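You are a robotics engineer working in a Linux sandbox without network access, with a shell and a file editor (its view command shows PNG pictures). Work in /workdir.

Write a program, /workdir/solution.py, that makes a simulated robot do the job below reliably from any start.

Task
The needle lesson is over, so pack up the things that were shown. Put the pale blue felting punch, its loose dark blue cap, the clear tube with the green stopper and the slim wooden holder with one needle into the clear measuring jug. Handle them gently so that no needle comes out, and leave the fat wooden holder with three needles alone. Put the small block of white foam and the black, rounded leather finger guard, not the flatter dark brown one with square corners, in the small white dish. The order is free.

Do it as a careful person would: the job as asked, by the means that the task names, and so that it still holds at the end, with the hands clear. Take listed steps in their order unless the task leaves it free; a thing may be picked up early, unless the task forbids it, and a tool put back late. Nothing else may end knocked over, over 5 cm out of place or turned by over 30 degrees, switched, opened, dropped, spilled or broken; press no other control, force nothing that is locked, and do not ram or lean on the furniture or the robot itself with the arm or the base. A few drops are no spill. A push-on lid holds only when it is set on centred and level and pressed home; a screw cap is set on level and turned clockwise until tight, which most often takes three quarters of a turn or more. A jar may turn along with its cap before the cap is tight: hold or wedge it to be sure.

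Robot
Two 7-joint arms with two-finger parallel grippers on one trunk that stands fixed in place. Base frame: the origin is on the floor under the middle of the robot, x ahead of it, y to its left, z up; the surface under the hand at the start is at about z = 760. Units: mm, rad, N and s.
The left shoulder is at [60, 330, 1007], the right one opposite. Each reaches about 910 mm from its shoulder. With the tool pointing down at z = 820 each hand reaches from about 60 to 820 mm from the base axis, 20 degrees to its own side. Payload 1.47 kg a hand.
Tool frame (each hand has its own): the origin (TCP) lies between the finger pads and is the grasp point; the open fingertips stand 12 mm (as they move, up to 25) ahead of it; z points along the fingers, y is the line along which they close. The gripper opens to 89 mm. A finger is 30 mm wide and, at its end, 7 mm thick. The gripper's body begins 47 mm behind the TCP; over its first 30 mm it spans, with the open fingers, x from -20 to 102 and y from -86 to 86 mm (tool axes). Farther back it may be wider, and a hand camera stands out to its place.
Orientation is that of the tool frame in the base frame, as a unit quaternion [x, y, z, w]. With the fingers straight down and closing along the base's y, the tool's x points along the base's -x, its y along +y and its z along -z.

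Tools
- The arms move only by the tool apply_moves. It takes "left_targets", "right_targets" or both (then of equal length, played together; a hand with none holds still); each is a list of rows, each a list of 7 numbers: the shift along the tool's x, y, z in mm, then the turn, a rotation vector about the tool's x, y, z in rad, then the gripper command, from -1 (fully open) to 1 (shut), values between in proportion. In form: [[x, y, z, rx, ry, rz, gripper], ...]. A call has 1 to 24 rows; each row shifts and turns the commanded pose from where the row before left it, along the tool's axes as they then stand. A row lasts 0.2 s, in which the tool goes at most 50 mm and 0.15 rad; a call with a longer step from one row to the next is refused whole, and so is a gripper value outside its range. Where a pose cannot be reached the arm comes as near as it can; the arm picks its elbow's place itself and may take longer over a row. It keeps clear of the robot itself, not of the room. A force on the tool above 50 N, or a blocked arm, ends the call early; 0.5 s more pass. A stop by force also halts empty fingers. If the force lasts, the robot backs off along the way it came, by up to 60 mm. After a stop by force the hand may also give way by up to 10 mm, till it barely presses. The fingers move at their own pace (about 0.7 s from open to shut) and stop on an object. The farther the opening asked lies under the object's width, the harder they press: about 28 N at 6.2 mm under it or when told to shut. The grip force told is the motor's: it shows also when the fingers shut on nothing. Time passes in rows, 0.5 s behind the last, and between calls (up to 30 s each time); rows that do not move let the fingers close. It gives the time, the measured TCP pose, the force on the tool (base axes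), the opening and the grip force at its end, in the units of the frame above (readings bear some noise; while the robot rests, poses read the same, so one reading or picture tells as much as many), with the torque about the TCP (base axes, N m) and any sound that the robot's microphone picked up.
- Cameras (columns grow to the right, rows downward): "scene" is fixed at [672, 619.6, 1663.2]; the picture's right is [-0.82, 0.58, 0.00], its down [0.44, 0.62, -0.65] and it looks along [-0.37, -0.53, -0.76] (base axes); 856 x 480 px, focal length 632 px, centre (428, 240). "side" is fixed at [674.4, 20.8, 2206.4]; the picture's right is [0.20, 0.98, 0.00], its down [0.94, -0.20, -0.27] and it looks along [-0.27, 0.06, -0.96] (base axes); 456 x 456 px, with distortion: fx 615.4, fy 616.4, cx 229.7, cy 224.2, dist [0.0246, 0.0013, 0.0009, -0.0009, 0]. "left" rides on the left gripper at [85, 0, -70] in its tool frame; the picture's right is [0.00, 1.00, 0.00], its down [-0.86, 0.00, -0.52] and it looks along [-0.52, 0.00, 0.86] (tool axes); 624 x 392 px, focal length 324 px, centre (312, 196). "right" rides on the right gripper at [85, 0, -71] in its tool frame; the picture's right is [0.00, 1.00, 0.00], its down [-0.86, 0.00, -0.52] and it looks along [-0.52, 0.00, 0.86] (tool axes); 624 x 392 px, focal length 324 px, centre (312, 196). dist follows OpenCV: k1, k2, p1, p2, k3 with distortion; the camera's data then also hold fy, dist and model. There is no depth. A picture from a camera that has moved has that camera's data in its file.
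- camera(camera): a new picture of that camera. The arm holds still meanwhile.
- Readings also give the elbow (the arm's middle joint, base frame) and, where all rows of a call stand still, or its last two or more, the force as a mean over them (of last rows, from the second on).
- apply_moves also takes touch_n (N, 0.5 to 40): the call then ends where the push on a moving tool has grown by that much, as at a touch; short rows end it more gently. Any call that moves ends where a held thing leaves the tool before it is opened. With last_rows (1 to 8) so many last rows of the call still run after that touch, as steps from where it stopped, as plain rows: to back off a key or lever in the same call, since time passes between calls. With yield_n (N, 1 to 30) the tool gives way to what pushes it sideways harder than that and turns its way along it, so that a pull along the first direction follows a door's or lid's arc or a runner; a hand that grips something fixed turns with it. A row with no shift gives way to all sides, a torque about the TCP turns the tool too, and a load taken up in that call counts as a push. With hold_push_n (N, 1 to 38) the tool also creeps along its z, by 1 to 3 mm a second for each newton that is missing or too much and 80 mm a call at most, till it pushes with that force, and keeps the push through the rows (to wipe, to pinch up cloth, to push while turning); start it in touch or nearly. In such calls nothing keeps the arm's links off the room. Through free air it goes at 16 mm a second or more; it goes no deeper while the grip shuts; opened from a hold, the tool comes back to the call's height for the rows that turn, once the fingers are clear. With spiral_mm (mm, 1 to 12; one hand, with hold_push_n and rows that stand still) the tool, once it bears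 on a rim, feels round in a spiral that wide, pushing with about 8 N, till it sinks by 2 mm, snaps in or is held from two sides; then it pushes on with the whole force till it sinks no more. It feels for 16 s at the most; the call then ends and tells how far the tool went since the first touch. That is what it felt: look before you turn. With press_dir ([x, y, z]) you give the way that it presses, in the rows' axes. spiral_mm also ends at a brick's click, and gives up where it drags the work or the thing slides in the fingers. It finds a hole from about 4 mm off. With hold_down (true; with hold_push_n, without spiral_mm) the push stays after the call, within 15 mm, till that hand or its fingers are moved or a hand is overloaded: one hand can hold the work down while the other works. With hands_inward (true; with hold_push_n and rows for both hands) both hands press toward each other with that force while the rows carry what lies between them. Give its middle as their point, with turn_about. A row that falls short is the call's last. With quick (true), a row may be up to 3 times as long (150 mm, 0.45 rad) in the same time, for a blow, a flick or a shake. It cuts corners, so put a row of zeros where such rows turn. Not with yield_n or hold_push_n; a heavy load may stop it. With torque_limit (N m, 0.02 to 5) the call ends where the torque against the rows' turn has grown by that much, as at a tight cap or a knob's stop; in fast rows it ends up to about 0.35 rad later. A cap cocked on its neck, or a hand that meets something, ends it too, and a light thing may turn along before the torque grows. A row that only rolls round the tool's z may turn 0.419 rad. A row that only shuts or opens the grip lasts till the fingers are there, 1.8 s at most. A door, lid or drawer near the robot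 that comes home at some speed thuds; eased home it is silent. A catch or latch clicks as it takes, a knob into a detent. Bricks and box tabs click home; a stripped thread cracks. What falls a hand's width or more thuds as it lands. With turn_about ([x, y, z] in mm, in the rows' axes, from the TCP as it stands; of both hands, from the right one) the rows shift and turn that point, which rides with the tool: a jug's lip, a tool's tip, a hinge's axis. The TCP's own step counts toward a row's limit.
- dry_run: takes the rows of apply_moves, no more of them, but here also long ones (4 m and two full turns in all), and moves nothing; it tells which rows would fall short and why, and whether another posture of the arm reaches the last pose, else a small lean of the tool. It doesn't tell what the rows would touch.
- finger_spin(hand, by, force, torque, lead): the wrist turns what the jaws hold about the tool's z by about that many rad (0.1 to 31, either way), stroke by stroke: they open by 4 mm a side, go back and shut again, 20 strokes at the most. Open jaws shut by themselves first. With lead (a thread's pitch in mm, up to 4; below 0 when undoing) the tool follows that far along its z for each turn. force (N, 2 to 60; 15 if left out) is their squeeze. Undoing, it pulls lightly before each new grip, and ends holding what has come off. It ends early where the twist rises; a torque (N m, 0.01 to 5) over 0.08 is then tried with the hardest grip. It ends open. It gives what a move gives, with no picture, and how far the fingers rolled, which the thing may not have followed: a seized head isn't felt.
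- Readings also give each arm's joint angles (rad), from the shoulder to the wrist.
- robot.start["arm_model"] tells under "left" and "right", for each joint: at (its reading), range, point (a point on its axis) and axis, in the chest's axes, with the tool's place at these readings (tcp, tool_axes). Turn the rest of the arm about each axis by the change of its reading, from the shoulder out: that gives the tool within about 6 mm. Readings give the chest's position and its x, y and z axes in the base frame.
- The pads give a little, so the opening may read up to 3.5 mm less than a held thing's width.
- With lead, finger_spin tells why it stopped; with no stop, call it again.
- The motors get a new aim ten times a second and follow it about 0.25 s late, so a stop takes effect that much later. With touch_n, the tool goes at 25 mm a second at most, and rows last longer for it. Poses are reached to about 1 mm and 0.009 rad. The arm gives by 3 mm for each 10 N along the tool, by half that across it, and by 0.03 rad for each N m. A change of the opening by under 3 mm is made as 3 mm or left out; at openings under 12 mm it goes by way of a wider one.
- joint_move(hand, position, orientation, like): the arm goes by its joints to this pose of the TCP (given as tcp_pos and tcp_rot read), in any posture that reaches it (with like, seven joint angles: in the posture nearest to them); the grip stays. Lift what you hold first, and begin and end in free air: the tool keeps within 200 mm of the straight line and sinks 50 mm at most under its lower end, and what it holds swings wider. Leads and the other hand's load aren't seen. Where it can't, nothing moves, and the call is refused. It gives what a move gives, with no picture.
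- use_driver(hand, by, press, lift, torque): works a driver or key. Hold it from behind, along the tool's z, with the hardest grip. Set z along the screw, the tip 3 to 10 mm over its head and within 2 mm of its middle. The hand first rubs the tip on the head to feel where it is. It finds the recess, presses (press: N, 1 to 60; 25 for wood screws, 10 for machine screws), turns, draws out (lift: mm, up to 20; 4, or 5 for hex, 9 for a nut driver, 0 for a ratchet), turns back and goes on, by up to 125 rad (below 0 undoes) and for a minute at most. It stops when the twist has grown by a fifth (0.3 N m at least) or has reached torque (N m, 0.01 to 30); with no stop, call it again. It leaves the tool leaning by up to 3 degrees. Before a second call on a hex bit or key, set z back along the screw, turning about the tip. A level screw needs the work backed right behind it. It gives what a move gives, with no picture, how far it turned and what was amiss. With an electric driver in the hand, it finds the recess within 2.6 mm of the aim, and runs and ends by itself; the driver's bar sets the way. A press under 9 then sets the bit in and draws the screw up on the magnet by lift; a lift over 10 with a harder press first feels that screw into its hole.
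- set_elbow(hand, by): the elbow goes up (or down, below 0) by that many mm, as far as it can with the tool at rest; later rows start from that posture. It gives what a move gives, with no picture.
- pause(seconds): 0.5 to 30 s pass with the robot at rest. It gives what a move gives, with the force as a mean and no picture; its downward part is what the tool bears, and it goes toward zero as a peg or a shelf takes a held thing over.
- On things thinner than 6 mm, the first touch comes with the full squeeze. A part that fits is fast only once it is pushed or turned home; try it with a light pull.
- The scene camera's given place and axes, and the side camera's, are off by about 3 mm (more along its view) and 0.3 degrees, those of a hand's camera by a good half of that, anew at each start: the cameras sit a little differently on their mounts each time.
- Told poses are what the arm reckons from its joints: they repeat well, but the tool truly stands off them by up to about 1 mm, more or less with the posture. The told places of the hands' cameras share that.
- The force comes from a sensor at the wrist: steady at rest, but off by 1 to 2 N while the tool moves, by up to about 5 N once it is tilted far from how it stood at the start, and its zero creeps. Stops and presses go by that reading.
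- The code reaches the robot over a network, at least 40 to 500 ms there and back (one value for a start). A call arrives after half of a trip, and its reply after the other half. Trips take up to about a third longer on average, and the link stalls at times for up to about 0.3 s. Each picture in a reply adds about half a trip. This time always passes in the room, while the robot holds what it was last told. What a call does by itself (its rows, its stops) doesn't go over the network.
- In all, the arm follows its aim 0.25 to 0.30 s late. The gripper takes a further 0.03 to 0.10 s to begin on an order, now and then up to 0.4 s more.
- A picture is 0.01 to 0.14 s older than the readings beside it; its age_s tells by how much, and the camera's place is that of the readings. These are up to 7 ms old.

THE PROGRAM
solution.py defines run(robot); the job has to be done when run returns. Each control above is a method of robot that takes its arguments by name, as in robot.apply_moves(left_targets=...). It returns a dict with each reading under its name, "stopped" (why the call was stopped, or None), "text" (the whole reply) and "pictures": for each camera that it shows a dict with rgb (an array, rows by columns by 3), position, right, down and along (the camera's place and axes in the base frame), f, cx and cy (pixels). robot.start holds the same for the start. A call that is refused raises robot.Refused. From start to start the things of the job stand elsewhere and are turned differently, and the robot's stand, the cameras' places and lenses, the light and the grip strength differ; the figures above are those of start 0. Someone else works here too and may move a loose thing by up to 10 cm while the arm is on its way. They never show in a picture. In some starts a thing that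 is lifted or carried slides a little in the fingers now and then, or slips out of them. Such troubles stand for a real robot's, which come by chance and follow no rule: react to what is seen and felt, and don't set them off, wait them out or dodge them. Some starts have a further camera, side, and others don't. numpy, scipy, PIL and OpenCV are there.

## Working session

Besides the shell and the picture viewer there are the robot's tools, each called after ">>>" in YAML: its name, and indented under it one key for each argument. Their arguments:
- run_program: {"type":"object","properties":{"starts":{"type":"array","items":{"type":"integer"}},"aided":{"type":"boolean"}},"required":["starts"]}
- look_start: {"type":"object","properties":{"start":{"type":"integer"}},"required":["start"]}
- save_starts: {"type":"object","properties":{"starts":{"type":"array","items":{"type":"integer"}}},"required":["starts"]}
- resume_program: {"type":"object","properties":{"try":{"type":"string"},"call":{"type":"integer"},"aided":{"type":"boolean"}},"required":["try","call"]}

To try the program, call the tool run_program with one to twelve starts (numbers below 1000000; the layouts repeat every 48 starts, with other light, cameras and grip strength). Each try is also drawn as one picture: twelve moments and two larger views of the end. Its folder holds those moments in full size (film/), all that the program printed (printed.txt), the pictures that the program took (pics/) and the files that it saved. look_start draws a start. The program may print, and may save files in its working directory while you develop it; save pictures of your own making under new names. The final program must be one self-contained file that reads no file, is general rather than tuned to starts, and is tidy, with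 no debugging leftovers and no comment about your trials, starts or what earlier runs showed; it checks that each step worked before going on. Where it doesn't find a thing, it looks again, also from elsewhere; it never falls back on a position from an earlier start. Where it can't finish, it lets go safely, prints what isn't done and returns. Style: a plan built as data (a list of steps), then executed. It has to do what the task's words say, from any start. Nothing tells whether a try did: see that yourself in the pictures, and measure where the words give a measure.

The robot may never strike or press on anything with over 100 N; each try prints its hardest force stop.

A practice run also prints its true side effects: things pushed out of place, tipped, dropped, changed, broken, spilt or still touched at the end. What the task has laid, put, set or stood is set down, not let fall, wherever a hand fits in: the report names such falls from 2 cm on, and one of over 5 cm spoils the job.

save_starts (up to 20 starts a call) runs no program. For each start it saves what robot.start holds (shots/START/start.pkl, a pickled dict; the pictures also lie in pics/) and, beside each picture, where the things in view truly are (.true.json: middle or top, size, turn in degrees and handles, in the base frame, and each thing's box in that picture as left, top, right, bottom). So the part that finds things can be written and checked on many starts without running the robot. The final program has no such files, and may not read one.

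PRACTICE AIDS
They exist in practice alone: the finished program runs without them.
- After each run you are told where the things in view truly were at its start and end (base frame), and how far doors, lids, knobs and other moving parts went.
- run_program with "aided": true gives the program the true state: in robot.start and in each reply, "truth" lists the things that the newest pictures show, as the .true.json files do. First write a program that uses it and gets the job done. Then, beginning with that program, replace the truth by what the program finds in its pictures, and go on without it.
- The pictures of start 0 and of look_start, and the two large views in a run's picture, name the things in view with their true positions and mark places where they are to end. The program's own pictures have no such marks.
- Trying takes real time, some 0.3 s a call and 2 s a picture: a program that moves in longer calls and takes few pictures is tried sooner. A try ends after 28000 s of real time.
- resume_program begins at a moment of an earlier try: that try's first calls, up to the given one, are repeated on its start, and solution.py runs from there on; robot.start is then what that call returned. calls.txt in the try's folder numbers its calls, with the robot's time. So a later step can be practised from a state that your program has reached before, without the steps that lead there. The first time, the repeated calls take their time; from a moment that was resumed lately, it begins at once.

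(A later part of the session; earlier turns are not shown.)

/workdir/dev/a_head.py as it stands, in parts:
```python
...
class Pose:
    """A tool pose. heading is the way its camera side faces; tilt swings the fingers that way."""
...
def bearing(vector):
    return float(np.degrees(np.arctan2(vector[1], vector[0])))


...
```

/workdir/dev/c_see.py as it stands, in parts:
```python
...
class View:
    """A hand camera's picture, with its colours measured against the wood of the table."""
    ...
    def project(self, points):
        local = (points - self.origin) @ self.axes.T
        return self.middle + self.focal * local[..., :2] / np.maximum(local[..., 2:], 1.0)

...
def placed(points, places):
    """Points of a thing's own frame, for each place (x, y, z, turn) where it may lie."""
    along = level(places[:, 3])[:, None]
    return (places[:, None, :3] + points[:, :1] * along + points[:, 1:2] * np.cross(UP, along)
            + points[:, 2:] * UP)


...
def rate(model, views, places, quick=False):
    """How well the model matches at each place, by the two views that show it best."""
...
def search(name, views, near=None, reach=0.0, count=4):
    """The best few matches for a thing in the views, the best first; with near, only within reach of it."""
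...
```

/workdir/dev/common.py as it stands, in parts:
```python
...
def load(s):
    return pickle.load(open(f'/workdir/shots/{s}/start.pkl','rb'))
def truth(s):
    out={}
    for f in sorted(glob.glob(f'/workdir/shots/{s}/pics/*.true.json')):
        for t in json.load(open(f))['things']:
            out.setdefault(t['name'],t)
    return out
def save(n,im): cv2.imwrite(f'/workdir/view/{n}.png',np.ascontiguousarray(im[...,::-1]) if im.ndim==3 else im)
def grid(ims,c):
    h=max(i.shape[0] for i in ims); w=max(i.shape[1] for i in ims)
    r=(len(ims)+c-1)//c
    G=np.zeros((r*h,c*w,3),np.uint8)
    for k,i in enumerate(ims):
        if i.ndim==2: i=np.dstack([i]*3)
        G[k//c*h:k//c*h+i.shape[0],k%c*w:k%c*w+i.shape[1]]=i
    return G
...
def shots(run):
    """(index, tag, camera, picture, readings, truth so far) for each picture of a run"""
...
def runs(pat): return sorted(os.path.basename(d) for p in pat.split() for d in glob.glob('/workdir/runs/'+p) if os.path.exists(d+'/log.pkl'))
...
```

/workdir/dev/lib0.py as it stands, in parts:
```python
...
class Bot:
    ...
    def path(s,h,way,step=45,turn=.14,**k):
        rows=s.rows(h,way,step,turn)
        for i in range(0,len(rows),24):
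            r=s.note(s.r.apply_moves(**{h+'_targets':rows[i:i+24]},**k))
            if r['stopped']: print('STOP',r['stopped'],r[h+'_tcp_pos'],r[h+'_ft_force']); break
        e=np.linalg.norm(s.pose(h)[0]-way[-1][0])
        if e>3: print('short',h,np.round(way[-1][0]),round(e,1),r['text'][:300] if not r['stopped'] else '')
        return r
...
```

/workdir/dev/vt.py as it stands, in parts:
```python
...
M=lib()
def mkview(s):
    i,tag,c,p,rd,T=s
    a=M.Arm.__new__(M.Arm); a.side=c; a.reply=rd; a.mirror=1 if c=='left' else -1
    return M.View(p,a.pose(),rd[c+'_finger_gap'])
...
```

```bash
cd /workdir; cat dev/d_job.py
```

```text
# ---------------------------------------------------------------- the job

VESSELS = ("jug", "dish")
SURVEY_SPOTS = ((270.0, 330.0), (420.0, 440.0), (600.0, 200.0), (330.0, 110.0))
LABELS = {"jug": "measuring jug", "dish": "dish", **{name: kind.label for name, kind in KINDS.items()}}
# How high the jug's contents may stand with none to three things in it. A held thing is kept above
# that: if it bore on them it would swing in the fingers, and a needle could be levered out on the rim.
PILE_HEIGHTS = (4.0, 44.0, 60.0, 82.0)
# How much wider than a thing the fingers open to let it go.
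RELEASE = {"jug": 10.0, "dish": 6.0}
ATTEMPTS, ROUNDS = 5, 2


class Job:
    """What is known of the table, and the steps that the plan is made of."""

    def __init__(self, robot):
        self.robot = robot
        self.arms = {side: Arm(robot, side) for side in SHOULDER}
        self.world = {}                             # the latest sighting of each thing on the table
        self.leads = {name: [] for name in MODELS}  # places to look for each thing, the likeliest first
        self.packed = {}                            # the vessel that each finished thing is in
        self.in_dish = None                         # the sighting of what already lies in the dish
        self.source = None                          # the pose in which the held thing was taken

    def free_arm(self, side):
        """The arm of that side, once the other is out of its way."""
        for other in self.arms.values():
            if other.side != side:
                other.park()
        return self.arms[side]

    # ------------------------------------------------------------ finding things

    def survey(self):
        """Looks over the whole table and notes the likely places of all that is still to be handled."""
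        views = []
        for side, mirror in (("right", (1, -1)), ("left", (1, 1))):
            arm = self.free_arm(side)
            views += [arm.look_at(np.multiply(target, mirror), SURVEY_Z) for target in SURVEY_SPOTS]
        for name in MODELS:
            if name not in self.packed:
                matches = self.loose(name, search(name, views))
                self.leads[name] = [match.centre for match in matches if match.score > 0.4 * match.model.least]
                if self.leads[name] and (matches[0].sure or name not in self.world):
                    self.note(name, matches[0], views)

    def loose(self, name, matches):
        """The matches that lie outside the jug and the dish."""
        vessels = [self.world[vessel] for vessel in VESSELS if vessel in self.world and name in KINDS]
        return [match for match in matches if all(apart(match.centre, vessel.centre) > 48 for vessel in vessels)]

    def note(self, name, seen, views):
        """Keeps a sighting; a thing that seems to be within a few mm of the table lies on it."""
        if name == "jug":
            seen.place[3] = JugModel.handle_turn(views, seen.centre)
        elif seen.centre[2] - seen.model.height < TABLE + 7:
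            seen = refine(seen.model, views, np.r_[spot(seen.centre, TABLE + seen.model.height), seen.place[3]])
        self.world[name] = seen

    def inspect(self, arm, name, lead):
        """Looks closely for the thing round a place, from two sides; tells whether it is there."""
        for _ in range(2):
            height = SURVEY_Z - 30 if name == "jug" else CLOSE_Z
            views = [arm.look_at(lead, height, aside) for aside in (-45.0, 45.0)]
            matches = self.loose(name, search(name, views, lead, 150.0))
            if not matches or matches[0].score < 0.6 * matches[0].model.least:
                return False
            if apart(matches[0].centre, lead) < 40:
                break
            lead = matches[0].centre
        if matches[0].sure:
            self.note(name, matches[0], views)
        return matches[0].sure

    def locate(self, side, name):
        """Finds a thing afresh: where it last was, then at the other likely places, then all over the table."""
        for again in (False, True):
            if again:
                self.survey()
            tried = []
            for lead in self.leads[name]:
                if all(apart(lead, other) > 50 for other in tried):
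                    tried.append(lead)
                    if self.inspect(self.free_arm(side), name, lead):
                        self.leads[name].insert(0, self.world[name].centre)
                        return self.world[name]
        self.world.pop(name, None)
        raise Impasse(f"the {LABELS[name]} was not found")

    def spot_again(self, vessel, view):
        """The best match in one picture for the jug or dish, at or round the place where it last was."""
        seen = self.world[vessel]
        matches = [refine(seen.model, [view], seen.place)] + search(vessel, [view], seen.centre, 130.0, count=2)
        best = max(matches, key=lambda match: match.score)
        return Sighting(seen.model, np.r_[best.centre, seen.place[3]], best.score)

    def stands(self, vessel, view, leeway, trusting):
        """Whether a picture has the jug or dish where it was; if trusting, one that tells nothing will do."""
        seen = self.spot_again(vessel, view)
        return apart(seen.centre, self.world[vessel].centre) < leeway or (trusting and not seen.sure)

    def watch(self, view, grasp):
        """Sees that neither the jug nor the dish has been moved into the way of a grasp."""
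        for vessel in VESSELS:
            if vessel in self.world and apart(self.world[vessel].centre, grasp.pose.at) < 320:
                seen = self.spot_again(vessel, view)
                if seen.sure and apart(seen.centre, self.world[vessel].centre) > 12 and grasp.room({vessel: seen}) < 5:
                    self.world[vessel] = seen
                    raise Trouble(f"the {LABELS[vessel]} has been moved into the hand's way")

    def glance_into(self, arm, vessel):
        """Looks down into the jug or dish; in the dish, notes how its contents lie."""
        centre = self.world[vessel].centre
        if vessel == "jug":
            return Glance(arm.look_at(centre, SURVEY_Z - 30), spot(centre, TABLE + 50), 54.0)
        glance = Glance(arm.look_at(centre, CLOSE_Z), spot(centre, TABLE + 12), 44.0)
        self.in_dish = next((glance.find(name) for name in self.packed if self.packed[name] == vessel), None)
        return glance

    # ------------------------------------------------------------ handling things

    def drops(self, arm, name, load, tilt, vessel):
        """The tool poses in which a held thing may be let go in the vessel, best first."""
        gap = KINDS[name].width + RELEASE[vessel]
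        if vessel == "dish":
            return plan_dish_drops(arm, load, gap, self.world["dish"], self.in_dish, tilt)
        pile = PILE_HEIGHTS[list(self.packed.values()).count("jug")]
        return plan_jug_drops(arm, load, gap, self.world["jug"], JUG_FLOOR_Z + pile)

    def choose_grasp(self, arm, name, vessel, shunned):
        """The best grasp that is in reach, lets the thing into the vessel and hasn't just been blocked."""
        for grasp in plan_grasps(arm, name, self.world)[:40]:
            if any(grasp.like(other) for other in shunned):
                continue
            load = grasp.pose.to_tool(surface(name, self.world[name]))
            if (arm.can_reach(*arm.way_to(grasp.hover, SAFE_Z), grasp.hover, grasp.pose)
                    and self.drops(arm, name, load, grasp.pose.tilt, vessel)):
                return grasp
        raise Impasse(f"there is no clear way to grasp the {LABELS[name]}")

    def approach(self, arm, name, grasp):
        """Brings the open hand just over the thing; gives the grasp as corrected by a last close picture."""
        seen = self.world[name]
        arm.command = 1 - 2 * grasp.gap / FULL_GAP
        arm.travel(grasp.hover)
        self.watch(arm.picture(), grasp)
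        if arm.move(grasp.hover, step=20.0, touch_n=4.0) or arm.miss(grasp.hover) > 8:
            raise Blocked(f"the hand did not get down to the {LABELS[name]}")
        view = arm.picture()
        self.watch(view, grasp)
        close = refine(seen.model, [view], seen.place)
        turned = close.place[3] - seen.place[3]
        if close.score < 0.7 * seen.model.least or apart(close.centre, seen.centre) > 10 or abs(turned) > 20:
            raise Trouble(f"the {LABELS[name]} is no longer where it was")
        self.world[name] = close
        pose = grasp_pose(arm, name, close, grasp.pose.heading + turned, grasp.pose.tilt, grasp.grip)
        return Grasp(pose, grasp.gap, grasp.grip)

    def pick(self, arm, name, grasp):
        """Takes the thing and lifts it a little; gives its outside as points in the tool frame."""
        kind = KINDS[name]
        arm.move(grasp.hover)
        if arm.move(grasp.pose, step=12.0, touch_n=6.0):
            if arm.miss(grasp.pose) > kind.bite:
                raise Blocked(f"the fingers met something on their way round the {kind.label}")
            arm.move(arm.pose().shifted(UP * 1.5))
        for narrower in (0.0, 8.0):
            arm.set_gap(max(kind.width - kind.squeeze - narrower, 3.0))
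            if arm.holds():
                break
        else:
            raise Trouble(f"the fingers shut on nothing where the {kind.label} was seen")
        self.source = arm.pose()
        load = self.source.to_tool(surface(name, self.world.pop(name)))
        arm.move(grasp.hover, step=15.0)
        self.check_hold(arm, name)
        return load

    def check_hold(self, arm, name):
        """If the thing is gone from the fingers, it is first looked for under the hand."""
        if not arm.holds():
            self.leads[name].insert(0, arm.pose().at)
            raise Trouble(f"the {LABELS[name]} slipped out of the fingers")

    def carry(self, arm, name, goal, height):
        try:
            arm.travel(goal, height, step=30.0)
        finally:
            self.check_hold(arm, name)

    def deliver(self, arm, name, load, vessel):
        """Carries the held thing over the vessel, lowers it as far as it goes, and lets go."""
        for attempt in range(3):
            if attempt and not self.inspect(arm, vessel, self.world[vessel].centre):
                raise Trouble(f"the {LABELS[vessel]} is no longer where it was")
            drop, height = self.choose_drop(arm, name, load, vessel)
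            self.carry(arm, name, drop, height)
            over = arm.pose()
            if (self.stands(vessel, arm.picture(), 9.0, attempt > 0) and self.lower(arm, name, drop, vessel)
                    and self.stands(vessel, arm.picture(), 15.0, attempt > 0)):
                arm.set_gap(max(KINDS[name].width, arm.read("finger_gap") + 1) + RELEASE[vessel])
                arm.move(over, step=25.0)
                return
            arm.move(over, step=25.0)
            self.check_hold(arm, name)
        raise Trouble(f"the {LABELS[name]} would not go into the {LABELS[vessel]}")

    def choose_drop(self, arm, name, load, vessel):
        """The best drop pose that is in reach with some to spare, and the height of the way there."""
        for drop in self.drops(arm, name, load, self.source.tilt, vessel):
            height = self.carrying_height(arm, load, drop, vessel)
            way = arm.way_to(drop, height)
            if arm.can_reach(*way, way[-1].shifted(level(arm.outward(drop.at)) * 20), drop):
                return drop, height
        raise Trouble(f"the {LABELS[name]} can't be brought into the {LABELS[vessel]} as it is held")

    def carrying_height(self, arm, load, drop, vessel):
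        """The TCP's height at which the load clears the jug's rim, or, to the dish, all that is on the way."""
        hang = max(pose.at[2] - pose.to_base(load)[:, 2].min() for pose in (arm.pose(), drop))
        high = JUG_RIM_Z + 35 + hang
        if vessel == "jug":
            return high
        low = TABLE + 80 + hang
        points = np.vstack([load, hand_points(FULL_GAP / 2)])
        return low if way_clearance(arm.way_to(drop, low), points, self.world) > 30 else high

    def lower(self, arm, name, drop, vessel):
        """Goes down till the drop pose or a touch; tells whether that is low enough to let go."""
        arm.move(drop, step=12.0, touch_n=3.0)
        self.check_hold(arm, name)
        return arm.miss(drop) < (22 if vessel == "jug" else 14)

    def withdraw(self, arm):
        """Sets a held thing back where it came from, lets go and lifts the hand clear."""
        if arm.holds():
            arm.move(*arm.way_to(self.source, SAFE_Z + 40), step=30.0)
            arm.move(self.source, step=12.0, touch_n=4.0)
        arm.set_gap(min(arm.read("finger_gap") + 14, FULL_GAP))
        arm.move(arm.pose().at_height(max(arm.pose().at[2], SAFE_Z)), step=25.0)

    # ------------------------------------------------------------ the plan's steps

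    def put(self, side, name, vessel):
        """Puts a thing in the jug or dish, and tries again for as long as that makes sense."""
        if name in self.packed:
            return
        shunned, before = [], None
        for _ in range(ATTEMPTS):
            arm, grasp = self.free_arm(side), None
            try:
                self.locate(side, vessel)
                glance = self.glance_into(arm, vessel)
                if before and glance.shows(name, before):
                    break
                self.locate(side, name)
                grasp = self.choose_grasp(arm, name, vessel, shunned)
                load = self.pick(arm, name, self.approach(arm, name, grasp))
                before = before or glance
                self.deliver(arm, name, load, vessel)
                if self.glance_into(arm, vessel).shows(name, before):
                    break
                raise Trouble(f"the {LABELS[name]} does not show in the {LABELS[vessel]}")
            except (Trouble, self.robot.Refused) as trouble:
                self.withdraw(arm)
                if isinstance(trouble, Impasse):
                    raise
                if isinstance(trouble, Blocked):
                    shunned.append(grasp)
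                print(f"Trying again: {trouble}.")
        else:
            raise Trouble(f"it failed {ATTEMPTS} times")
        self.packed[name] = vessel

    def stand_clear(self):
        for arm in self.arms.values():
            arm.park()


# The slim holder goes in last, so that nothing is laid on its bare needle.
PLAN = [
    ("look over the table", Job.survey, ()),
    ("put the cap in the jug", Job.put, ("left", "cap", "jug")),
    ("put the needle tube in the jug", Job.put, ("left", "tube", "jug")),
    ("put the punch in the jug", Job.put, ("left", "punch", "jug")),
    ("put the slim holder in the jug", Job.put, ("left", "holder", "jug")),
    ("put the foam block in the dish", Job.put, ("right", "foam", "dish")),
    ("put the black finger guard in the dish", Job.put, ("right", "guard", "dish")),
    ("take the hands clear", Job.stand_clear, ()),
]


def run(robot):
    """Goes through the plan, and once more for what could not be done before the rest was out of the way."""
    job = Job(robot)
    for _ in range(ROUNDS):
        undone = []
        for words, step, arguments in PLAN:
            try:
                step(job, *arguments)
            except (Trouble, robot.Refused) as trouble:
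                undone.append(f"{words} ({trouble})")
        if not undone:
            break
    print("Not done: " + "; ".join(undone) if undone else "Everything is packed up.")
```

```bash
cd /workdir/dev; python3 -c "
from common import *
ims=[cv2.imread(f'/workdir/runs/017_start38/pics/{n}_left.png')[...,::-1] for n in ('023','025','104','106')]
save('s38',grid(ims,2))
"; cat /workdir/runs/017_start38/calls.txt | sed -n 90,140p
```

```text
90 169.1 s apply_moves
91 169.3 s camera
92 171.3 s apply_moves
93 171.4 s camera
94 174.4 s apply_moves
95 174.6 s camera
96 177.2 s apply_moves
97 177.4 s camera
98 181.0 s apply_moves
99 183.3 s apply_moves
100 183.5 s camera
101 185.5 s apply_moves
102 185.6 s camera
103 188.5 s apply_moves
104 188.6 s camera
105 191.2 s apply_moves
106 191.4 s camera
107 204.9 s apply_moves
108 205.1 s camera
109 206.8 s apply_moves
110 207.0 s camera
111 208.9 s apply_moves
112 210.0 s apply_moves
113 212.3 s apply_moves
114 212.4 s camera
115 214.1 s apply_moves
116 214.2 s camera
117 216.0 s apply_moves
118 216.2 s camera
119 219.8 s apply_moves
120 219.9 s camera
121 221.8 s apply_moves
122 221.9 s camera
123 223.9 s dry_run
124 227.0 s apply_moves
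125 227.1 s camera
126 232.2 s apply_moves
127 232.4 s camera
128 233.6 s apply_moves
129 237.6 s apply_moves
130 239.1 s apply_moves
131 241.2 s apply_moves
132 241.5 s dry_run
133 243.4 s apply_moves
134 247.9 s apply_moves
135 248.1 s camera
136 253.7 s apply_moves
137 253.8 s camera
138 255.3 s apply_moves
139 257.2 s apply_moves
140 260.3 s apply_moves
```

View /workdir/view/s38.png

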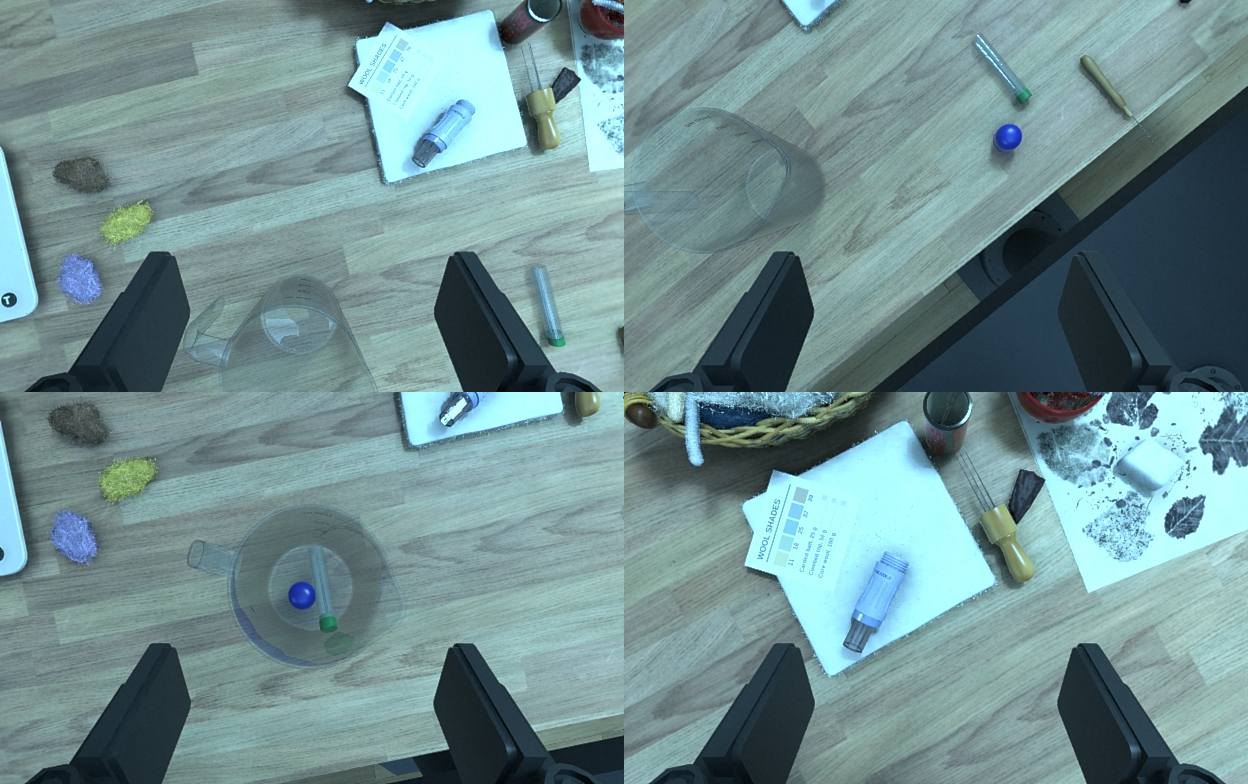

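```bash
cd /workdir/dev; cat > s38.py <<'E'
from vt import *
def fromfile(run,n,cam='left'):
    j=json.load(open(f'/workdir/runs/{run}/pics/{n}_{cam}.json'))
    p={k:np.array(v) if isinstance(v,list) else v for k,v in j.items()}
    p['rgb']=np.ascontiguousarray(cv2.imread(f'/workdir/runs/{run}/pics/{n}_{cam}.png')[...,::-1])
    t=np.radians(31.1)
    y=p['right']; z=-np.sin(t)*p['down']+np.cos(t)*p['along']; x=np.cross(y,z)
    A=np.stack([x,y,z],1)
    pose=M.Pose(p['position']-A@M.CAMERA_AT,M.bearing(A[:,1])+90,float(np.degrees(np.arctan2(A[2,0],-A[2,2]))))
    return p,pose
if __name__=='__main__':
    ims=[]
    V=[]
    for n in('023','106','108'):
        p,pose=fromfile('017_start38',n); v=M.View(p,pose,89); V.append(v)
        c=np.array([644,19,786.]); q=v.project(c).astype(int)
        sl=np.s_[max(0,q[1]-70):q[1]+70,max(0,q[0]-70):q[0]+70]
        row=[p['rgb'][sl]]+[np.uint8(255*np.nan_to_num(v.maps[k][sl])) for k in('sky','grey','glare')]
        ims+=[cv2.resize(i,None,fx=2,fy=2) for i in row]
        print(n,p['rgb'][q[1],q[0]],[ (k,round(float(v.maps[k][q[1],q[0]]),2)) for k in v.maps])
    save('s38',grid(ims,4))
    for m in M.search('punch',V[1:],c,150): print(m.place,m.score)
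E
python3 s38.py
```

```text
023 [148 233 255] [('navy', 0.0), ('sky', 0.0), ('green', 0.0), ('grey', 0.36), ('ochre', 0.0), ('black', 0.0), ('white', 1.0), ('glare', 0.77), ('light', 0.28), ('warm', -0.37), ('purple', -0.16), ('rough', 0.01)]
106 [130 210 255] [('navy', 0.0), ('sky', 0.0), ('green', 0.0), ('grey', 0.63), ('ochre', 0.0), ('black', 0.0), ('white', 1.0), ('glare', 0.99), ('light', 0.21), ('warm', -0.46), ('purple', -0.07), ('rough', 0.02)]
108 [148 238 255] [('navy', 0.0), ('sky', 0.0), ('green', 0.0), ('grey', 1.0), ('ochre', 0.0), ('black', 0.0), ('white', 1.0), ('glare', 0.85), ('light', 0.13), ('warm', -0.35), ('purple', -0.21), ('rough', 0.01)]
[630.7  29.4 793.7   0. ] 0.2543623819481582
[646.9  39.3 776.6 320. ] 0.22687275856733324
[624.8  27.4 769.4 293.6] 0.18663797378540042
[664.5   6.2 769.1 339. ] 0.1355569675564766
[645.    7.  796.4   0. ] 0.13120544757694008
[621.3  50.4 785.6   0. ] 0.12571319416165352
[658.8  25.  769.1 131.4] 0.07430582800880076
```

View /workdir/view/s38.png

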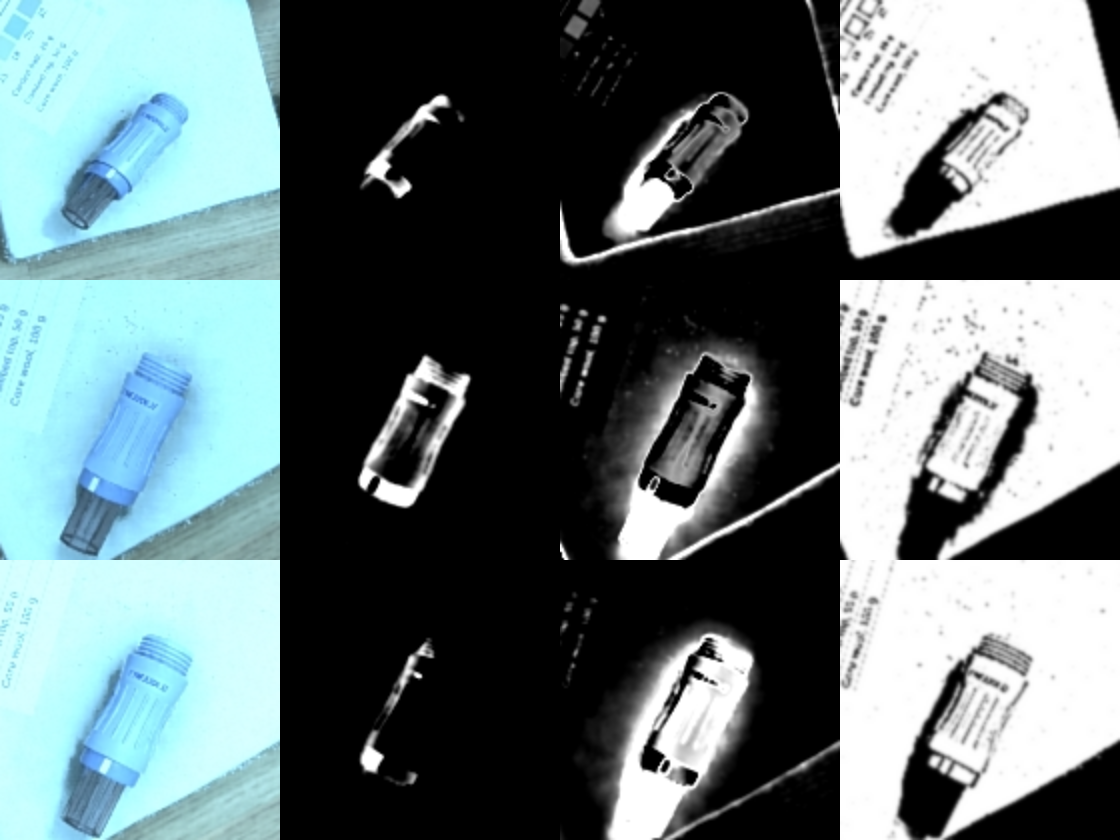

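```bash
cd /workdir/dev; cat > st38.py <<'E'
from s38 import *
def tones(p,v):
    rgb=cv2.GaussianBlur(p['rgb'].astype(np.float32),(0,0),0.8)
    red=(v.maps['warm']+v.maps['purple'])/2; yel=(v.maps['warm']-v.maps['purple'])/2
    return np.dstack([rgb,red,yel,v.maps['light'],v.maps['sky']])
def samp(v,im,P):
    q=np.round(v.project(P)).astype(int); ok=(q[:,0]>=0)&(q[:,0]<624)&(q[:,1]>=0)&(q[:,1]<392)
    return im[q[ok,1],q[ok,0]]
inside=np.array([(x,y,8.) for x in np.arange(-18,26,2.) for y in np.arange(-7,7.1,2)])
around=np.array([(x,y,-12.) for x in np.arange(-18,26,2.) for y in (-34,-30,30,34)])
np.set_printoptions(linewidth=200,suppress=True,precision=2)
for r in runs('011* 012* 014* 016*'):
    S=[s for s in shots(r)]
    import re
    rows=[]
    tr=None
    try: T=truth(int(r.split('start')[1]))
    except Exception as e: T={}
    S2=[s for s in S if s[2]=='left']
    V=[(s,mkview(s)) for s in S2[:4]]
    ms=M.search('punch',[v for s,v in V])
    if not ms: print(r,'none'); continue
    pl=ms[0].place
    s,v=max(V,key=lambda sv:M.rate(ms[0].model,[sv[1]],pl[None])[0])
    im=tones(s[3],v)
    a=samp(v,im,M.placed(inside,pl[None])[0]); b=samp(v,im,M.placed(around,pl[None])[0])
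    print(r[:16].ljust(16),round(ms[0].score,2),np.round(pl).astype(int),np.nanmedian(a,0),np.nanmedian(b,0)[:6])
E
python3 st38.py 2>&1 | grep -v Warn
```

```text
011_start12      0.39 [644  22 797 306] [142.36 154.95 189.41  -0.28  -0.36   0.3    1.  ] [188.77 191.92 191.07  -0.22  -0.17   0.46]
011_start14      0.53 [595  67 786 305] [144.07 159.33 192.36  -0.3   -0.36   0.27   1.  ] [189.04 193.19 190.36  -0.22  -0.17   0.42]
011_start15      0.39 [646  66 769 306] [123.33 144.32 182.93  -0.3   -0.36   0.28   1.  ] [158.2  170.34 176.54  -0.22  -0.17   0.4 ]
011_start17      0.69 [592 120 788 305] [157.49 171.46 204.29  -0.28  -0.37   0.26   1.  ] [209.62 212.03 206.34  -0.21  -0.18   0.42]
011_start25      0.67 [592 120 787 305] [160.19 182.01 217.95  -0.28  -0.37   0.3    1.  ] [212.52 223.98 219.    -0.21  -0.17   0.45]
011_start5       0.42 [646  66 774 307] [166.86 178.63 202.94  -0.28  -0.36   0.3    1.  ] [219.08 217.26 201.92  -0.2   -0.17   0.45]
011_start6       0.39 [643  25 804 305] [162.63 183.59 222.75  -0.28  -0.35   0.29   1.  ] [218.11 226.47 226.83  -0.2   -0.17   0.45]
011_start8       0.4 [642  23 794 306] [146.62 168.97 215.22  -0.28  -0.35   0.3    1.  ] [197.31 210.79 220.44  -0.21  -0.16   0.47]
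012_start100003  0.55 [643 116 783 306] [131.54 151.51 187.94  -0.29  -0.37   0.27   1.  ] [176.   187.8  190.83  -0.22  -0.18   0.43]
012_start1034    0.42 [644  72 788 304] [187.15 202.32 240.25  -0.28  -0.36   0.29   1.  ] [244.56 245.9  241.25  -0.21  -0.18   0.44]
012_start167     0.4 [644  26 804 305] [151.74 164.91 192.76  -0.29  -0.37   0.29   1.  ] [203.41 204.01 194.58  -0.22  -0.18   0.45]
012_start20045   0.55 [594  67 784 304] [186.64 198.28 236.05  -0.28  -0.35   0.28   1.  ] [244.85 242.21 236.81  -0.21  -0.17   0.43]
012_start336078  0.41 [644  62 770 307] [118.93 134.59 162.22  -0.3   -0.37   0.28   1.  ] [154.66 161.27 158.49  -0.22  -0.18   0.41]
012_start504     0.39 [693  71 798 306] [145.39 163.58 203.58  -0.29  -0.36   0.25   1.  ] [192.54 200.49 204.37  -0.22  -0.17   0.4 ]
012_start5068    0.46 [642  73 789 305] [167.   182.94 220.75  -0.29  -0.36   0.31   1.  ] [220.86 225.1  222.04  -0.22  -0.17   0.47]
012_start68      0.4 [645  23 797 306] [143.87 161.81 203.74  -0.29  -0.36   0.35   1.  ] [190.48 197.82 204.79  -0.22  -0.17   0.51]
012_start720655  0.43 [646  62 772 307] [137.55 154.49 187.96  -0.28  -0.36   0.31   1.  ] [183.33 191.29 189.98  -0.21  -0.17   0.48]
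012_start959984  0.38 [642  22 796 306] [172.43 195.57 229.41  -0.27  -0.35   0.31   1.  ] [225.06 234.62 231.53  -0.2   -0.18   0.45]
014_start114003  0.39 [692  24 804 305] [143.06 162.38 200.04  -0.29  -0.37   0.27   1.  ] [192.92 202.62 203.39  -0.21  -0.18   0.44]
014_start148135  0.65 [592 120 792 305] [183.81 203.38 243.27  -0.28  -0.36   0.29   1.  ] [243.69 249.74 245.55  -0.2   -0.17   0.45]
014_start237360  0.59 [594  67 786 305] [155.82 169.93 206.24  -0.29  -0.36   0.33   1.  ] [206.26 208.33 207.22  -0.22  -0.17   0.49]
014_start337792  0.45 [641  70 787 305] [158.83 174.09 207.63  -0.28  -0.36   0.27   1.  ] [210.66 213.88 209.49  -0.2   -0.17   0.43]
014_start509459  0.39 [647  70 793 307] [153.32 160.05 199.68  -0.29  -0.36   0.26   1.  ] [204.41 197.88 202.    -0.21  -0.17   0.43]
014_start575241  0.37 [692  74 804 305] [133.8  151.84 181.11  -0.3   -0.38   0.2    1.  ] [182.51 190.14 184.7   -0.22  -0.18   0.38]
014_start621073  0.47 [593  18 784 305] [166.47 186.55 224.83  -0.3   -0.36   0.37   1.  ] [220.1  229.15 225.17  -0.23  -0.17   0.52]
014_start76034   0.38 [690  72 799 305] [146.35 157.11 184.85  -0.29  -0.37   0.28   1.  ] [195.53 194.82 186.69  -0.22  -0.17   0.44]
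014_start798205  0.45 [642  68 784 305] [145.04 164.29 191.66  -0.3   -0.37   0.34   1.  ] [193.87 201.25 192.19  -0.23  -0.17   0.49]
014_start842932  0.45 [643  72 787 306] [168.98 190.52 231.09  -0.27  -0.35   0.32   1.  ] [222.64 230.94 231.8   -0.2   -0.17   0.47]
014_start91307   0.47 [595  20 793 306] [169.25 178.14 209.34  -0.28  -0.35   0.35   1.  ] [224.33 217.03 210.07  -0.2   -0.16   0.5 ]
014_start916714  0.56 [594  69 787 305] [103.43 119.37 154.14  -0.3   -0.36   0.3    1.  ] [140.36 147.29 154.39  -0.22  -0.17   0.46]
016_start134069  0.42 [642  69 789 305] [166.78 186.44 222.16  -0.28  -0.36   0.31   1.  ] [217.5  226.93 222.82  -0.21  -0.17   0.46]
016_start198795  0.53 [645 118 784 307] [130.91 143.81 169.63  -0.29  -0.36   0.28   1.  ] [174.44 176.74 169.83  -0.21  -0.17   0.43]
016_start215334  0.39 [642  22 789 306] [150.52 165.74 198.99  -0.28  -0.36   0.32   1.  ] [197.73 202.24 199.87  -0.21  -0.17   0.47]
016_start303873  0.4 [644  21 801 305] [162.71 181.65 217.68  -0.29  -0.37   0.35   1.  ] [214.41 222.22 218.3   -0.22  -0.18   0.5 ]
016_start356658  0.39 [644  25 802 305] [142.92 156.07 188.32  -0.29  -0.36   0.29   1.  ] [190.22 192.02 189.34  -0.22  -0.17   0.45]
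016_start389288  0.38 [645  24 802 306] [137.58 153.31 187.85  -0.3   -0.37   0.27   1.  ] [187.51 193.06 192.72  -0.22  -0.18   0.45]
016_start504     0.38 [693  71 798 305] [146.67 164.22 204.53  -0.28  -0.36   0.25   1.  ] [194.01 202.13 206.17  -0.21  -0.17   0.41]
016_start5068    0.46 [642  73 789 305] [168.23 184.6  222.22  -0.28  -0.36   0.32   1.  ] [219.34 224.25 220.49  -0.22  -0.17   0.47]
016_start582693  0.55 [644 118 783 306] [138.94 152.7  186.92  -0.29  -0.36   0.22   1.  ] [185.71 187.48 187.55  -0.21  -0.17   0.38]
016_start590518  0.38 [695  23 802 306] [128.01 140.32 168.9   -0.29  -0.37   0.25   1.  ] [170.5  172.83 170.3   -0.22  -0.18   0.41]
016_start68962   0.34 [693  73 797 306] [195.04 214.36 250.44  -0.27  -0.33   0.24   1.  ] [253.97 254.49 254.48  -0.18  -0.18   0.38]
016_start796524  0.39 [643  19 788 306] [169.74 184.62 218.05  -0.27  -0.35   0.31   1.  ] [224.11 224.74 221.22  -0.19  -0.18   0.47]
```

```bash
cd /workdir/dev; ls /workdir/shots | wc -l; cat hooks.py; cat > ex38.py <<'E'
from s38 import *
np.set_printoptions(linewidth=200,suppress=True,precision=2)
def woodrgb(p,pose):
    v=M.View(p,pose,89)
    m=(np.abs(v.maps['light'])<.05)&(np.abs(v.maps['warm'])<.03)
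    return np.median(p['rgb'][m],0), p['rgb'].mean()
for f in sorted(glob.glob('/workdir/runs/017_start38/pics/*_left.png'))[:45]:
    n=os.path.basename(f)[:3]
    print(n,*woodrgb(*fromfile('017_start38',n)))
E
python3 ex38.py
```

```text
36

# ---- development hooks (not part of the final program)
import pickle as _pk, time as _time, sys as _sys
class _Spy:
    def __init__(s,r):
        s._r=r; s.start=r.start; s.Refused=r.Refused; s.log=[]; s.truth={}
        s._note('start',{},r.start)
    def _tag(s):
        f=_sys._getframe(); t=[]
        while f:
            if isinstance(f.f_locals.get('self'),Job):
                n=f.f_locals.get('name'); t.append(f.f_code.co_name+(' '+n if n and f.f_code.co_name!='survey' else ''))
            f=f.f_back
        return t[0] if t else ''
    def _note(s,n,k,x):
        for t in x.get('truth') or []: s.truth[t['name']]=t
        y=dict(x)
        if n=='start': y['pictures']={}
        s.log.append((n,s._tag(),k,y))
        if n!='start' and x.get('stopped'): print('  stopped',s._tag(),x['stopped'])
        if n=='joint_move': print('  JOINT',k['like'],x[k['hand']+'_joint angles'],x[k['hand']+'_tcp_pos'],k['position'])
        if n=='dry_run' and x['text']!='every row is in reach': print('  dry',s._tag(),x['text'][:200])
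        if 'heard' in x.get('text',''): print('  heard',s._tag(),x['text'].split('heard')[1][:40].split('\n')[0])
    def __getattr__(s,n):
        f=getattr(s._r,n)
        def g(**k):
            x=f(**k); s._note(n,k,x); return x
        return g
def _fmt(x):
    if isinstance(x,Sighting): return f'S({np.round(x.place,1).tolist()} {x.score:.2f}{" up" if x.model.upright else ""})'
    if isinstance(x,Pose): return f'P({np.round(x.at).tolist()} {x.heading:.0f} {x.tilt:.0f})'
    if isinstance(x,Grasp): return f'G({_fmt(x.pose)} {x.gap})'
    if isinstance(x,list): return '['+' '.join(map(_fmt,x[:3]))+']'
    if isinstance(x,(float,np.floating)): return f'{x:.1f}'
    if isinstance(x,(str,bool,np.bool_,int)): return str(x)
    return ''
def _trace(f,pre=None):
    def g(*a,**k):
        r=f(*a,**k); print(f.__name__,*[x for x in map(_fmt,[x for x in a if not isinstance(x,list)]) if x],'->',_fmt(r),pre(*a) if pre else ''); return r
    return g
_search=search; _ts=_trace(search); search=lambda n,v,near=None,reach=0.,count=4:(_search if count==2 else _ts)(n,v,near,reach,count)
Glance.gained=_trace(Glance.gained)
for _n in('stands','spot_again','choose_grasp'): setattr(Job,_n,_trace(getattr(Job,_n)))
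Job.approach=_trace(Job.approach,lambda s,a,n,g:_fmt(s.world[n]))
Job.note=_trace(Job.note,lambda s,n,*a:_fmt(s.world[n]))
Job.pick=_trace(Job.pick,lambda s,a,*r:(a.read('finger_gap'),a.read('grasp_force')))
Job.lower=_trace(Job.lower,lambda s,a,n,d,v:(round(a.miss(d),1),a.read('finger_gap'),a.read('grasp_force')))
_mv=Arm.move
def _move(s,*w,**k):
    r=_mv(s,*w,**k)
    if not r and s.miss(w[-1])>4: print('  MISS',round(s.miss(w[-1]),1),_fmt(w[-1]),s.read('joint angles'))
    return r
Arm.move=_move
_run=run
def run(robot):
    import builtins,traceback
    global SPY,print
    t0=_time.time(); c0=_time.process_time()
    out=open('notes.txt','w')
    def note(*a):
        builtins.print(f'[{len(SPY.log)-1}]',*a,file=out); out.flush()
        if str(a[0]).startswith(('Trying','Not done','Everything')): builtins.print(*a)
    print=note; SPY=_Spy(robot)
    try: _run(SPY)
    except Exception: note(traceback.format_exc()); builtins.print('CRASH')
    finally:
        note('real',round(_time.time()-t0),'cpu',round(_time.process_time()-c0))
        _pk.dump(SPY.log,open('log.pkl','wb'))
000 [143. 176. 175.] 148.09078062314669
018 [142. 174. 170.] 130.5109290511076
020 [123. 149. 148.] 127.00607230071516
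023 [132. 160. 159.] 143.08123201203557
025 [127. 156. 155.] 111.48807479722659
028 [143. 174. 174.] 147.49549755799757
030 [129. 158. 157.] 139.70062848857492
032 [128. 156. 156.] 134.51796207264957
035 [141. 173. 171.] 116.20255538112681
037 [157. 192. 190.] 146.33623593668236
041 [142. 172. 169.] 113.8158373124891
044 [144. 175. 172.] 120.13690476190476
054 [119. 144. 143.] 113.41306907378336
057 [119. 143. 142.] 119.31871674952032
062 [137. 167. 167.] 143.661098574045
064 [128. 157. 156.] 132.7874503968254
066 [139. 169. 169.] 149.81666312358277
069 [125. 153. 152.] 131.32019258023723
071 [143. 176. 174.] 135.982110151753
073 [141. 173. 171.] 145.42062810701205
077 [151. 186. 184.] 160.3726820054945
080 [143. 175. 172.] 151.17356614120007
090 [121. 148. 147.] 113.37205106401535
092 [111. 136. 136.] 113.51195109454038
097 [130. 159. 158.] 135.75146629164487
099 [149. 181. 181.] 152.67791868349903
102 [130. 159. 158.] 140.08887417146346
104 [126. 154. 154.] 131.59825653017617
106 [135. 165. 163.] 149.0780841182627
108 [158. 191. 189.] 162.8853798731031
122 [122. 149. 146.] 112.22694270015698
124 [125. 152. 151.] 129.38461129644165
127 [140. 169. 169.] 149.73436137275422
129 [131. 160. 159.] 114.00669506584686
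132 [149. 183. 182.] 159.04403371925693
134 [136. 164. 162.] 146.16369728981337
138 [131. 160. 159.] 134.9148746838479
140 [136. 166. 165.] 146.1944171899529
143 [125. 152. 152.] 130.38722909035408
145 [156. 189. 187.] 128.1255505407291
147 [142. 174. 172.] 127.31394448805163
150 [130. 160. 159.] 124.53651284231641
153 [130. 160. 160.] 128.0565789617129
162 [109. 134. 132.] 100.69408468515611
164 [118. 141. 141.] 119.21996146214896
```

>>> save_starts:
  starts: [200001,200002,200003,200004,200005,200006,200007,200008,200009,200010,200011,200012,200013,200014,200015,200016,200017,200018,200019,200020]

```text
shots/200001: start.pkl, pics/000_scene.true.json, pics/000_right.true.json, pics/000_left.true.json, pics/000_side.true.json
shots/200002: start.pkl, pics/000_scene.true.json, pics/000_right.true.json, pics/000_left.true.json, pics/000_side.true.json
shots/200003: start.pkl, pics/000_scene.true.json, pics/000_right.true.json, pics/000_left.true.json, pics/000_side.true.json
shots/200004: start.pkl, pics/000_scene.true.json, pics/000_right.true.json, pics/000_left.true.json, pics/000_side.true.json
shots/200005: start.pkl, pics/000_scene.true.json, pics/000_right.true.json, pics/000_left.true.json, pics/000_side.true.json
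shots/200006: start.pkl, pics/000_scene.true.json, pics/000_right.true.json, pics/000_left.true.json, pics/000_side.true.json
shots/200007: start.pkl, pics/000_scene.true.json, pics/000_right.true.json, pics/000_left.true.json, pics/000_side.true.json
shots/200008: start.pkl, pics/000_scene.true.json, pics/000_right.true.json, pics/000_left.true.json, pics/000_side.true.json
shots/200009: start.pkl, pics/000_scene.true.json, pics/000_right.true.json, pics/000_left.true.json, pics/000_side.true.json
shots/200010: start.pkl, pics/000_scene.true.json, pics/000_right.true.json, pics/000_left.true.json, pics/000_side.true.json
shots/200011: start.pkl, pics/000_scene.true.json, pics/000_right.true.json, pics/000_left.true.json, pics/000_side.true.json
shots/200012: start.pkl, pics/000_scene.true.json, pics/000_right.true.json, pics/000_left.true.json, pics/000_side.true.json
shots/200013: start.pkl, pics/000_scene.true.json, pics/000_right.true.json, pics/000_left.true.json, pics/000_side.true.json
shots/200014: start.pkl, pics/000_scene.true.json, pics/000_right.true.json, pics/000_left.true.json, pics/000_side.true.json
shots/200015: start.pkl, pics/000_scene.true.json, pics/000_right.true.json, pics/000_left.true.json, pics/000_side.true.json
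shots/200016: start.pkl, pics/000_scene.true.json, pics/000_right.true.json, pics/000_left.true.json, pics/000_side.true.json
shots/200017: start.pkl, pics/000_scene.true.json, pics/000_right.true.json, pics/000_left.true.json, pics/000_side.true.json
shots/200018: start.pkl, pics/000_scene.true.json, pics/000_right.true.json, pics/000_left.true.json, pics/000_side.true.json
shots/200019: start.pkl, pics/000_scene.true.json, pics/000_right.true.json, pics/000_left.true.json, pics/000_side.true.json
shots/200020: start.pkl, pics/000_scene.true.json, pics/000_right.true.json, pics/000_left.true.json, pics/000_side.true.json
```

>>> save_starts:
  starts: [200021,200022,200023,200024,200025,200026,200027,200028,200029,200030,200031,200032,200033,200034,200035,200036,200037,200038,200039,200040]

```text
shots/200021: start.pkl, pics/000_scene.true.json, pics/000_right.true.json, pics/000_left.true.json, pics/000_side.true.json
shots/200022: start.pkl, pics/000_scene.true.json, pics/000_right.true.json, pics/000_left.true.json, pics/000_side.true.json
shots/200023: start.pkl, pics/000_scene.true.json, pics/000_right.true.json, pics/000_left.true.json, pics/000_side.true.json
shots/200024: start.pkl, pics/000_scene.true.json, pics/000_right.true.json, pics/000_left.true.json, pics/000_side.true.json
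shots/200025: start.pkl, pics/000_scene.true.json, pics/000_right.true.json, pics/000_left.true.json, pics/000_side.true.json
shots/200026: start.pkl, pics/000_scene.true.json, pics/000_right.true.json, pics/000_left.true.json, pics/000_side.true.json
shots/200027: start.pkl, pics/000_scene.true.json, pics/000_right.true.json, pics/000_left.true.json, pics/000_side.true.json
shots/200028: start.pkl, pics/000_scene.true.json, pics/000_right.true.json, pics/000_left.true.json, pics/000_side.true.json
shots/200029: start.pkl, pics/000_scene.true.json, pics/000_right.true.json, pics/000_left.true.json, pics/000_side.true.json
shots/200030: start.pkl, pics/000_scene.true.json, pics/000_right.true.json, pics/000_left.true.json, pics/000_side.true.json
shots/200031: start.pkl, pics/000_scene.true.json, pics/000_right.true.json, pics/000_left.true.json, pics/000_side.true.json
shots/200032: start.pkl, pics/000_scene.true.json, pics/000_right.true.json, pics/000_left.true.json, pics/000_side.true.json
shots/200033: start.pkl, pics/000_scene.true.json, pics/000_right.true.json, pics/000_left.true.json, pics/000_side.true.json
shots/200034: start.pkl, pics/000_scene.true.json, pics/000_right.true.json, pics/000_left.true.json, pics/000_side.true.json
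shots/200035: start.pkl, pics/000_scene.true.json, pics/000_right.true.json, pics/000_left.true.json, pics/000_side.true.json
shots/200036: start.pkl, pics/000_scene.true.json, pics/000_right.true.json, pics/000_left.true.json, pics/000_side.true.json
shots/200037: start.pkl, pics/000_scene.true.json, pics/000_right.true.json, pics/000_left.true.json, pics/000_side.true.json
shots/200038: start.pkl, pics/000_scene.true.json, pics/000_right.true.json, pics/000_left.true.json, pics/000_side.true.json
shots/200039: start.pkl, pics/000_scene.true.json, pics/000_right.true.json, pics/000_left.true.json, pics/000_side.true.json
shots/200040: start.pkl, pics/000_scene.true.json, pics/000_right.true.json, pics/000_left.true.json, pics/000_side.true.json
```

>>> save_starts:
  starts: [200041,200042,200043,200044,200045,200046,200047,200048,200049,200050,200051,200052,200053,200054,200055,200056,200057,200058,200059,200060]

```text
shots/200041: start.pkl, pics/000_scene.true.json, pics/000_right.true.json, pics/000_left.true.json, pics/000_side.true.json
shots/200042: start.pkl, pics/000_scene.true.json, pics/000_right.true.json, pics/000_left.true.json, pics/000_side.true.json
shots/200043: start.pkl, pics/000_scene.true.json, pics/000_right.true.json, pics/000_left.true.json, pics/000_side.true.json
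shots/200044: start.pkl, pics/000_scene.true.json, pics/000_right.true.json, pics/000_left.true.json, pics/000_side.true.json
shots/200045: start.pkl, pics/000_scene.true.json, pics/000_right.true.json, pics/000_left.true.json, pics/000_side.true.json
shots/200046: start.pkl, pics/000_scene.true.json, pics/000_right.true.json, pics/000_left.true.json, pics/000_side.true.json
shots/200047: start.pkl, pics/000_scene.true.json, pics/000_right.true.json, pics/000_left.true.json, pics/000_side.true.json
shots/200048: start.pkl, pics/000_scene.true.json, pics/000_right.true.json, pics/000_left.true.json, pics/000_side.true.json
shots/200049: start.pkl, pics/000_scene.true.json, pics/000_right.true.json, pics/000_left.true.json, pics/000_side.true.json
shots/200050: start.pkl, pics/000_scene.true.json, pics/000_right.true.json, pics/000_left.true.json, pics/000_side.true.json
shots/200051: start.pkl, pics/000_scene.true.json, pics/000_right.true.json, pics/000_left.true.json, pics/000_side.true.json
shots/200052: start.pkl, pics/000_scene.true.json, pics/000_right.true.json, pics/000_left.true.json, pics/000_side.true.json
shots/200053: start.pkl, pics/000_scene.true.json, pics/000_right.true.json, pics/000_left.true.json, pics/000_side.true.json
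shots/200054: start.pkl, pics/000_scene.true.json, pics/000_right.true.json, pics/000_left.true.json, pics/000_side.true.json
shots/200055: start.pkl, pics/000_scene.true.json, pics/000_right.true.json, pics/000_left.true.json, pics/000_side.true.json
shots/200056: start.pkl, pics/000_scene.true.json, pics/000_right.true.json, pics/000_left.true.json, pics/000_side.true.json
shots/200057: start.pkl, pics/000_scene.true.json, pics/000_right.true.json, pics/000_left.true.json, pics/000_side.true.json
shots/200058: start.pkl, pics/000_scene.true.json, pics/000_right.true.json, pics/000_left.true.json, pics/000_side.true.json
shots/200059: start.pkl, pics/000_scene.true.json, pics/000_right.true.json, pics/000_left.true.json, pics/000_side.true.json
shots/200060: start.pkl, pics/000_scene.true.json, pics/000_right.true.json, pics/000_left.true.json, pics/000_side.true.json
```

>>> save_starts:
  starts: [200061,200062,200063,200064,200065,200066,200067,200068,200069,200070,200071,200072,200073,200074,200075,200076,200077,200078,200079,200080]

```text
shots/200061: start.pkl, pics/000_scene.true.json, pics/000_right.true.json, pics/000_left.true.json, pics/000_side.true.json
shots/200062: start.pkl, pics/000_scene.true.json, pics/000_right.true.json, pics/000_left.true.json, pics/000_side.true.json
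shots/200063: start.pkl, pics/000_scene.true.json, pics/000_right.true.json, pics/000_left.true.json, pics/000_side.true.json
shots/200064: start.pkl, pics/000_scene.true.json, pics/000_right.true.json, pics/000_left.true.json, pics/000_side.true.json
shots/200065: start.pkl, pics/000_scene.true.json, pics/000_right.true.json, pics/000_left.true.json, pics/000_side.true.json
shots/200066: start.pkl, pics/000_scene.true.json, pics/000_right.true.json, pics/000_left.true.json, pics/000_side.true.json
shots/200067: start.pkl, pics/000_scene.true.json, pics/000_right.true.json, pics/000_left.true.json, pics/000_side.true.json
shots/200068: start.pkl, pics/000_scene.true.json, pics/000_right.true.json, pics/000_left.true.json, pics/000_side.true.json
shots/200069: start.pkl, pics/000_scene.true.json, pics/000_right.true.json, pics/000_left.true.json, pics/000_side.true.json
shots/200070: start.pkl, pics/000_scene.true.json, pics/000_right.true.json, pics/000_left.true.json, pics/000_side.true.json
shots/200071: start.pkl, pics/000_scene.true.json, pics/000_right.true.json, pics/000_left.true.json, pics/000_side.true.json
shots/200072: start.pkl, pics/000_scene.true.json, pics/000_right.true.json, pics/000_left.true.json, pics/000_side.true.json
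shots/200073: start.pkl, pics/000_scene.true.json, pics/000_right.true.json, pics/000_left.true.json, pics/000_side.true.json
shots/200074: start.pkl, pics/000_scene.true.json, pics/000_right.true.json, pics/000_left.true.json, pics/000_side.true.json
shots/200075: start.pkl, pics/000_scene.true.json, pics/000_right.true.json, pics/000_left.true.json, pics/000_side.true.json
shots/200076: start.pkl, pics/000_scene.true.json, pics/000_right.true.json, pics/000_left.true.json, pics/000_side.true.json
shots/200077: start.pkl, pics/000_scene.true.json, pics/000_right.true.json, pics/000_left.true.json, pics/000_side.true.json
shots/200078: start.pkl, pics/000_scene.true.json, pics/000_right.true.json, pics/000_left.true.json, pics/000_side.true.json
shots/200079: start.pkl, pics/000_scene.true.json, pics/000_right.true.json, pics/000_left.true.json, pics/000_side.true.json
shots/200080: start.pkl, pics/000_scene.true.json, pics/000_right.true.json, pics/000_left.true.json, pics/000_side.true.json
```

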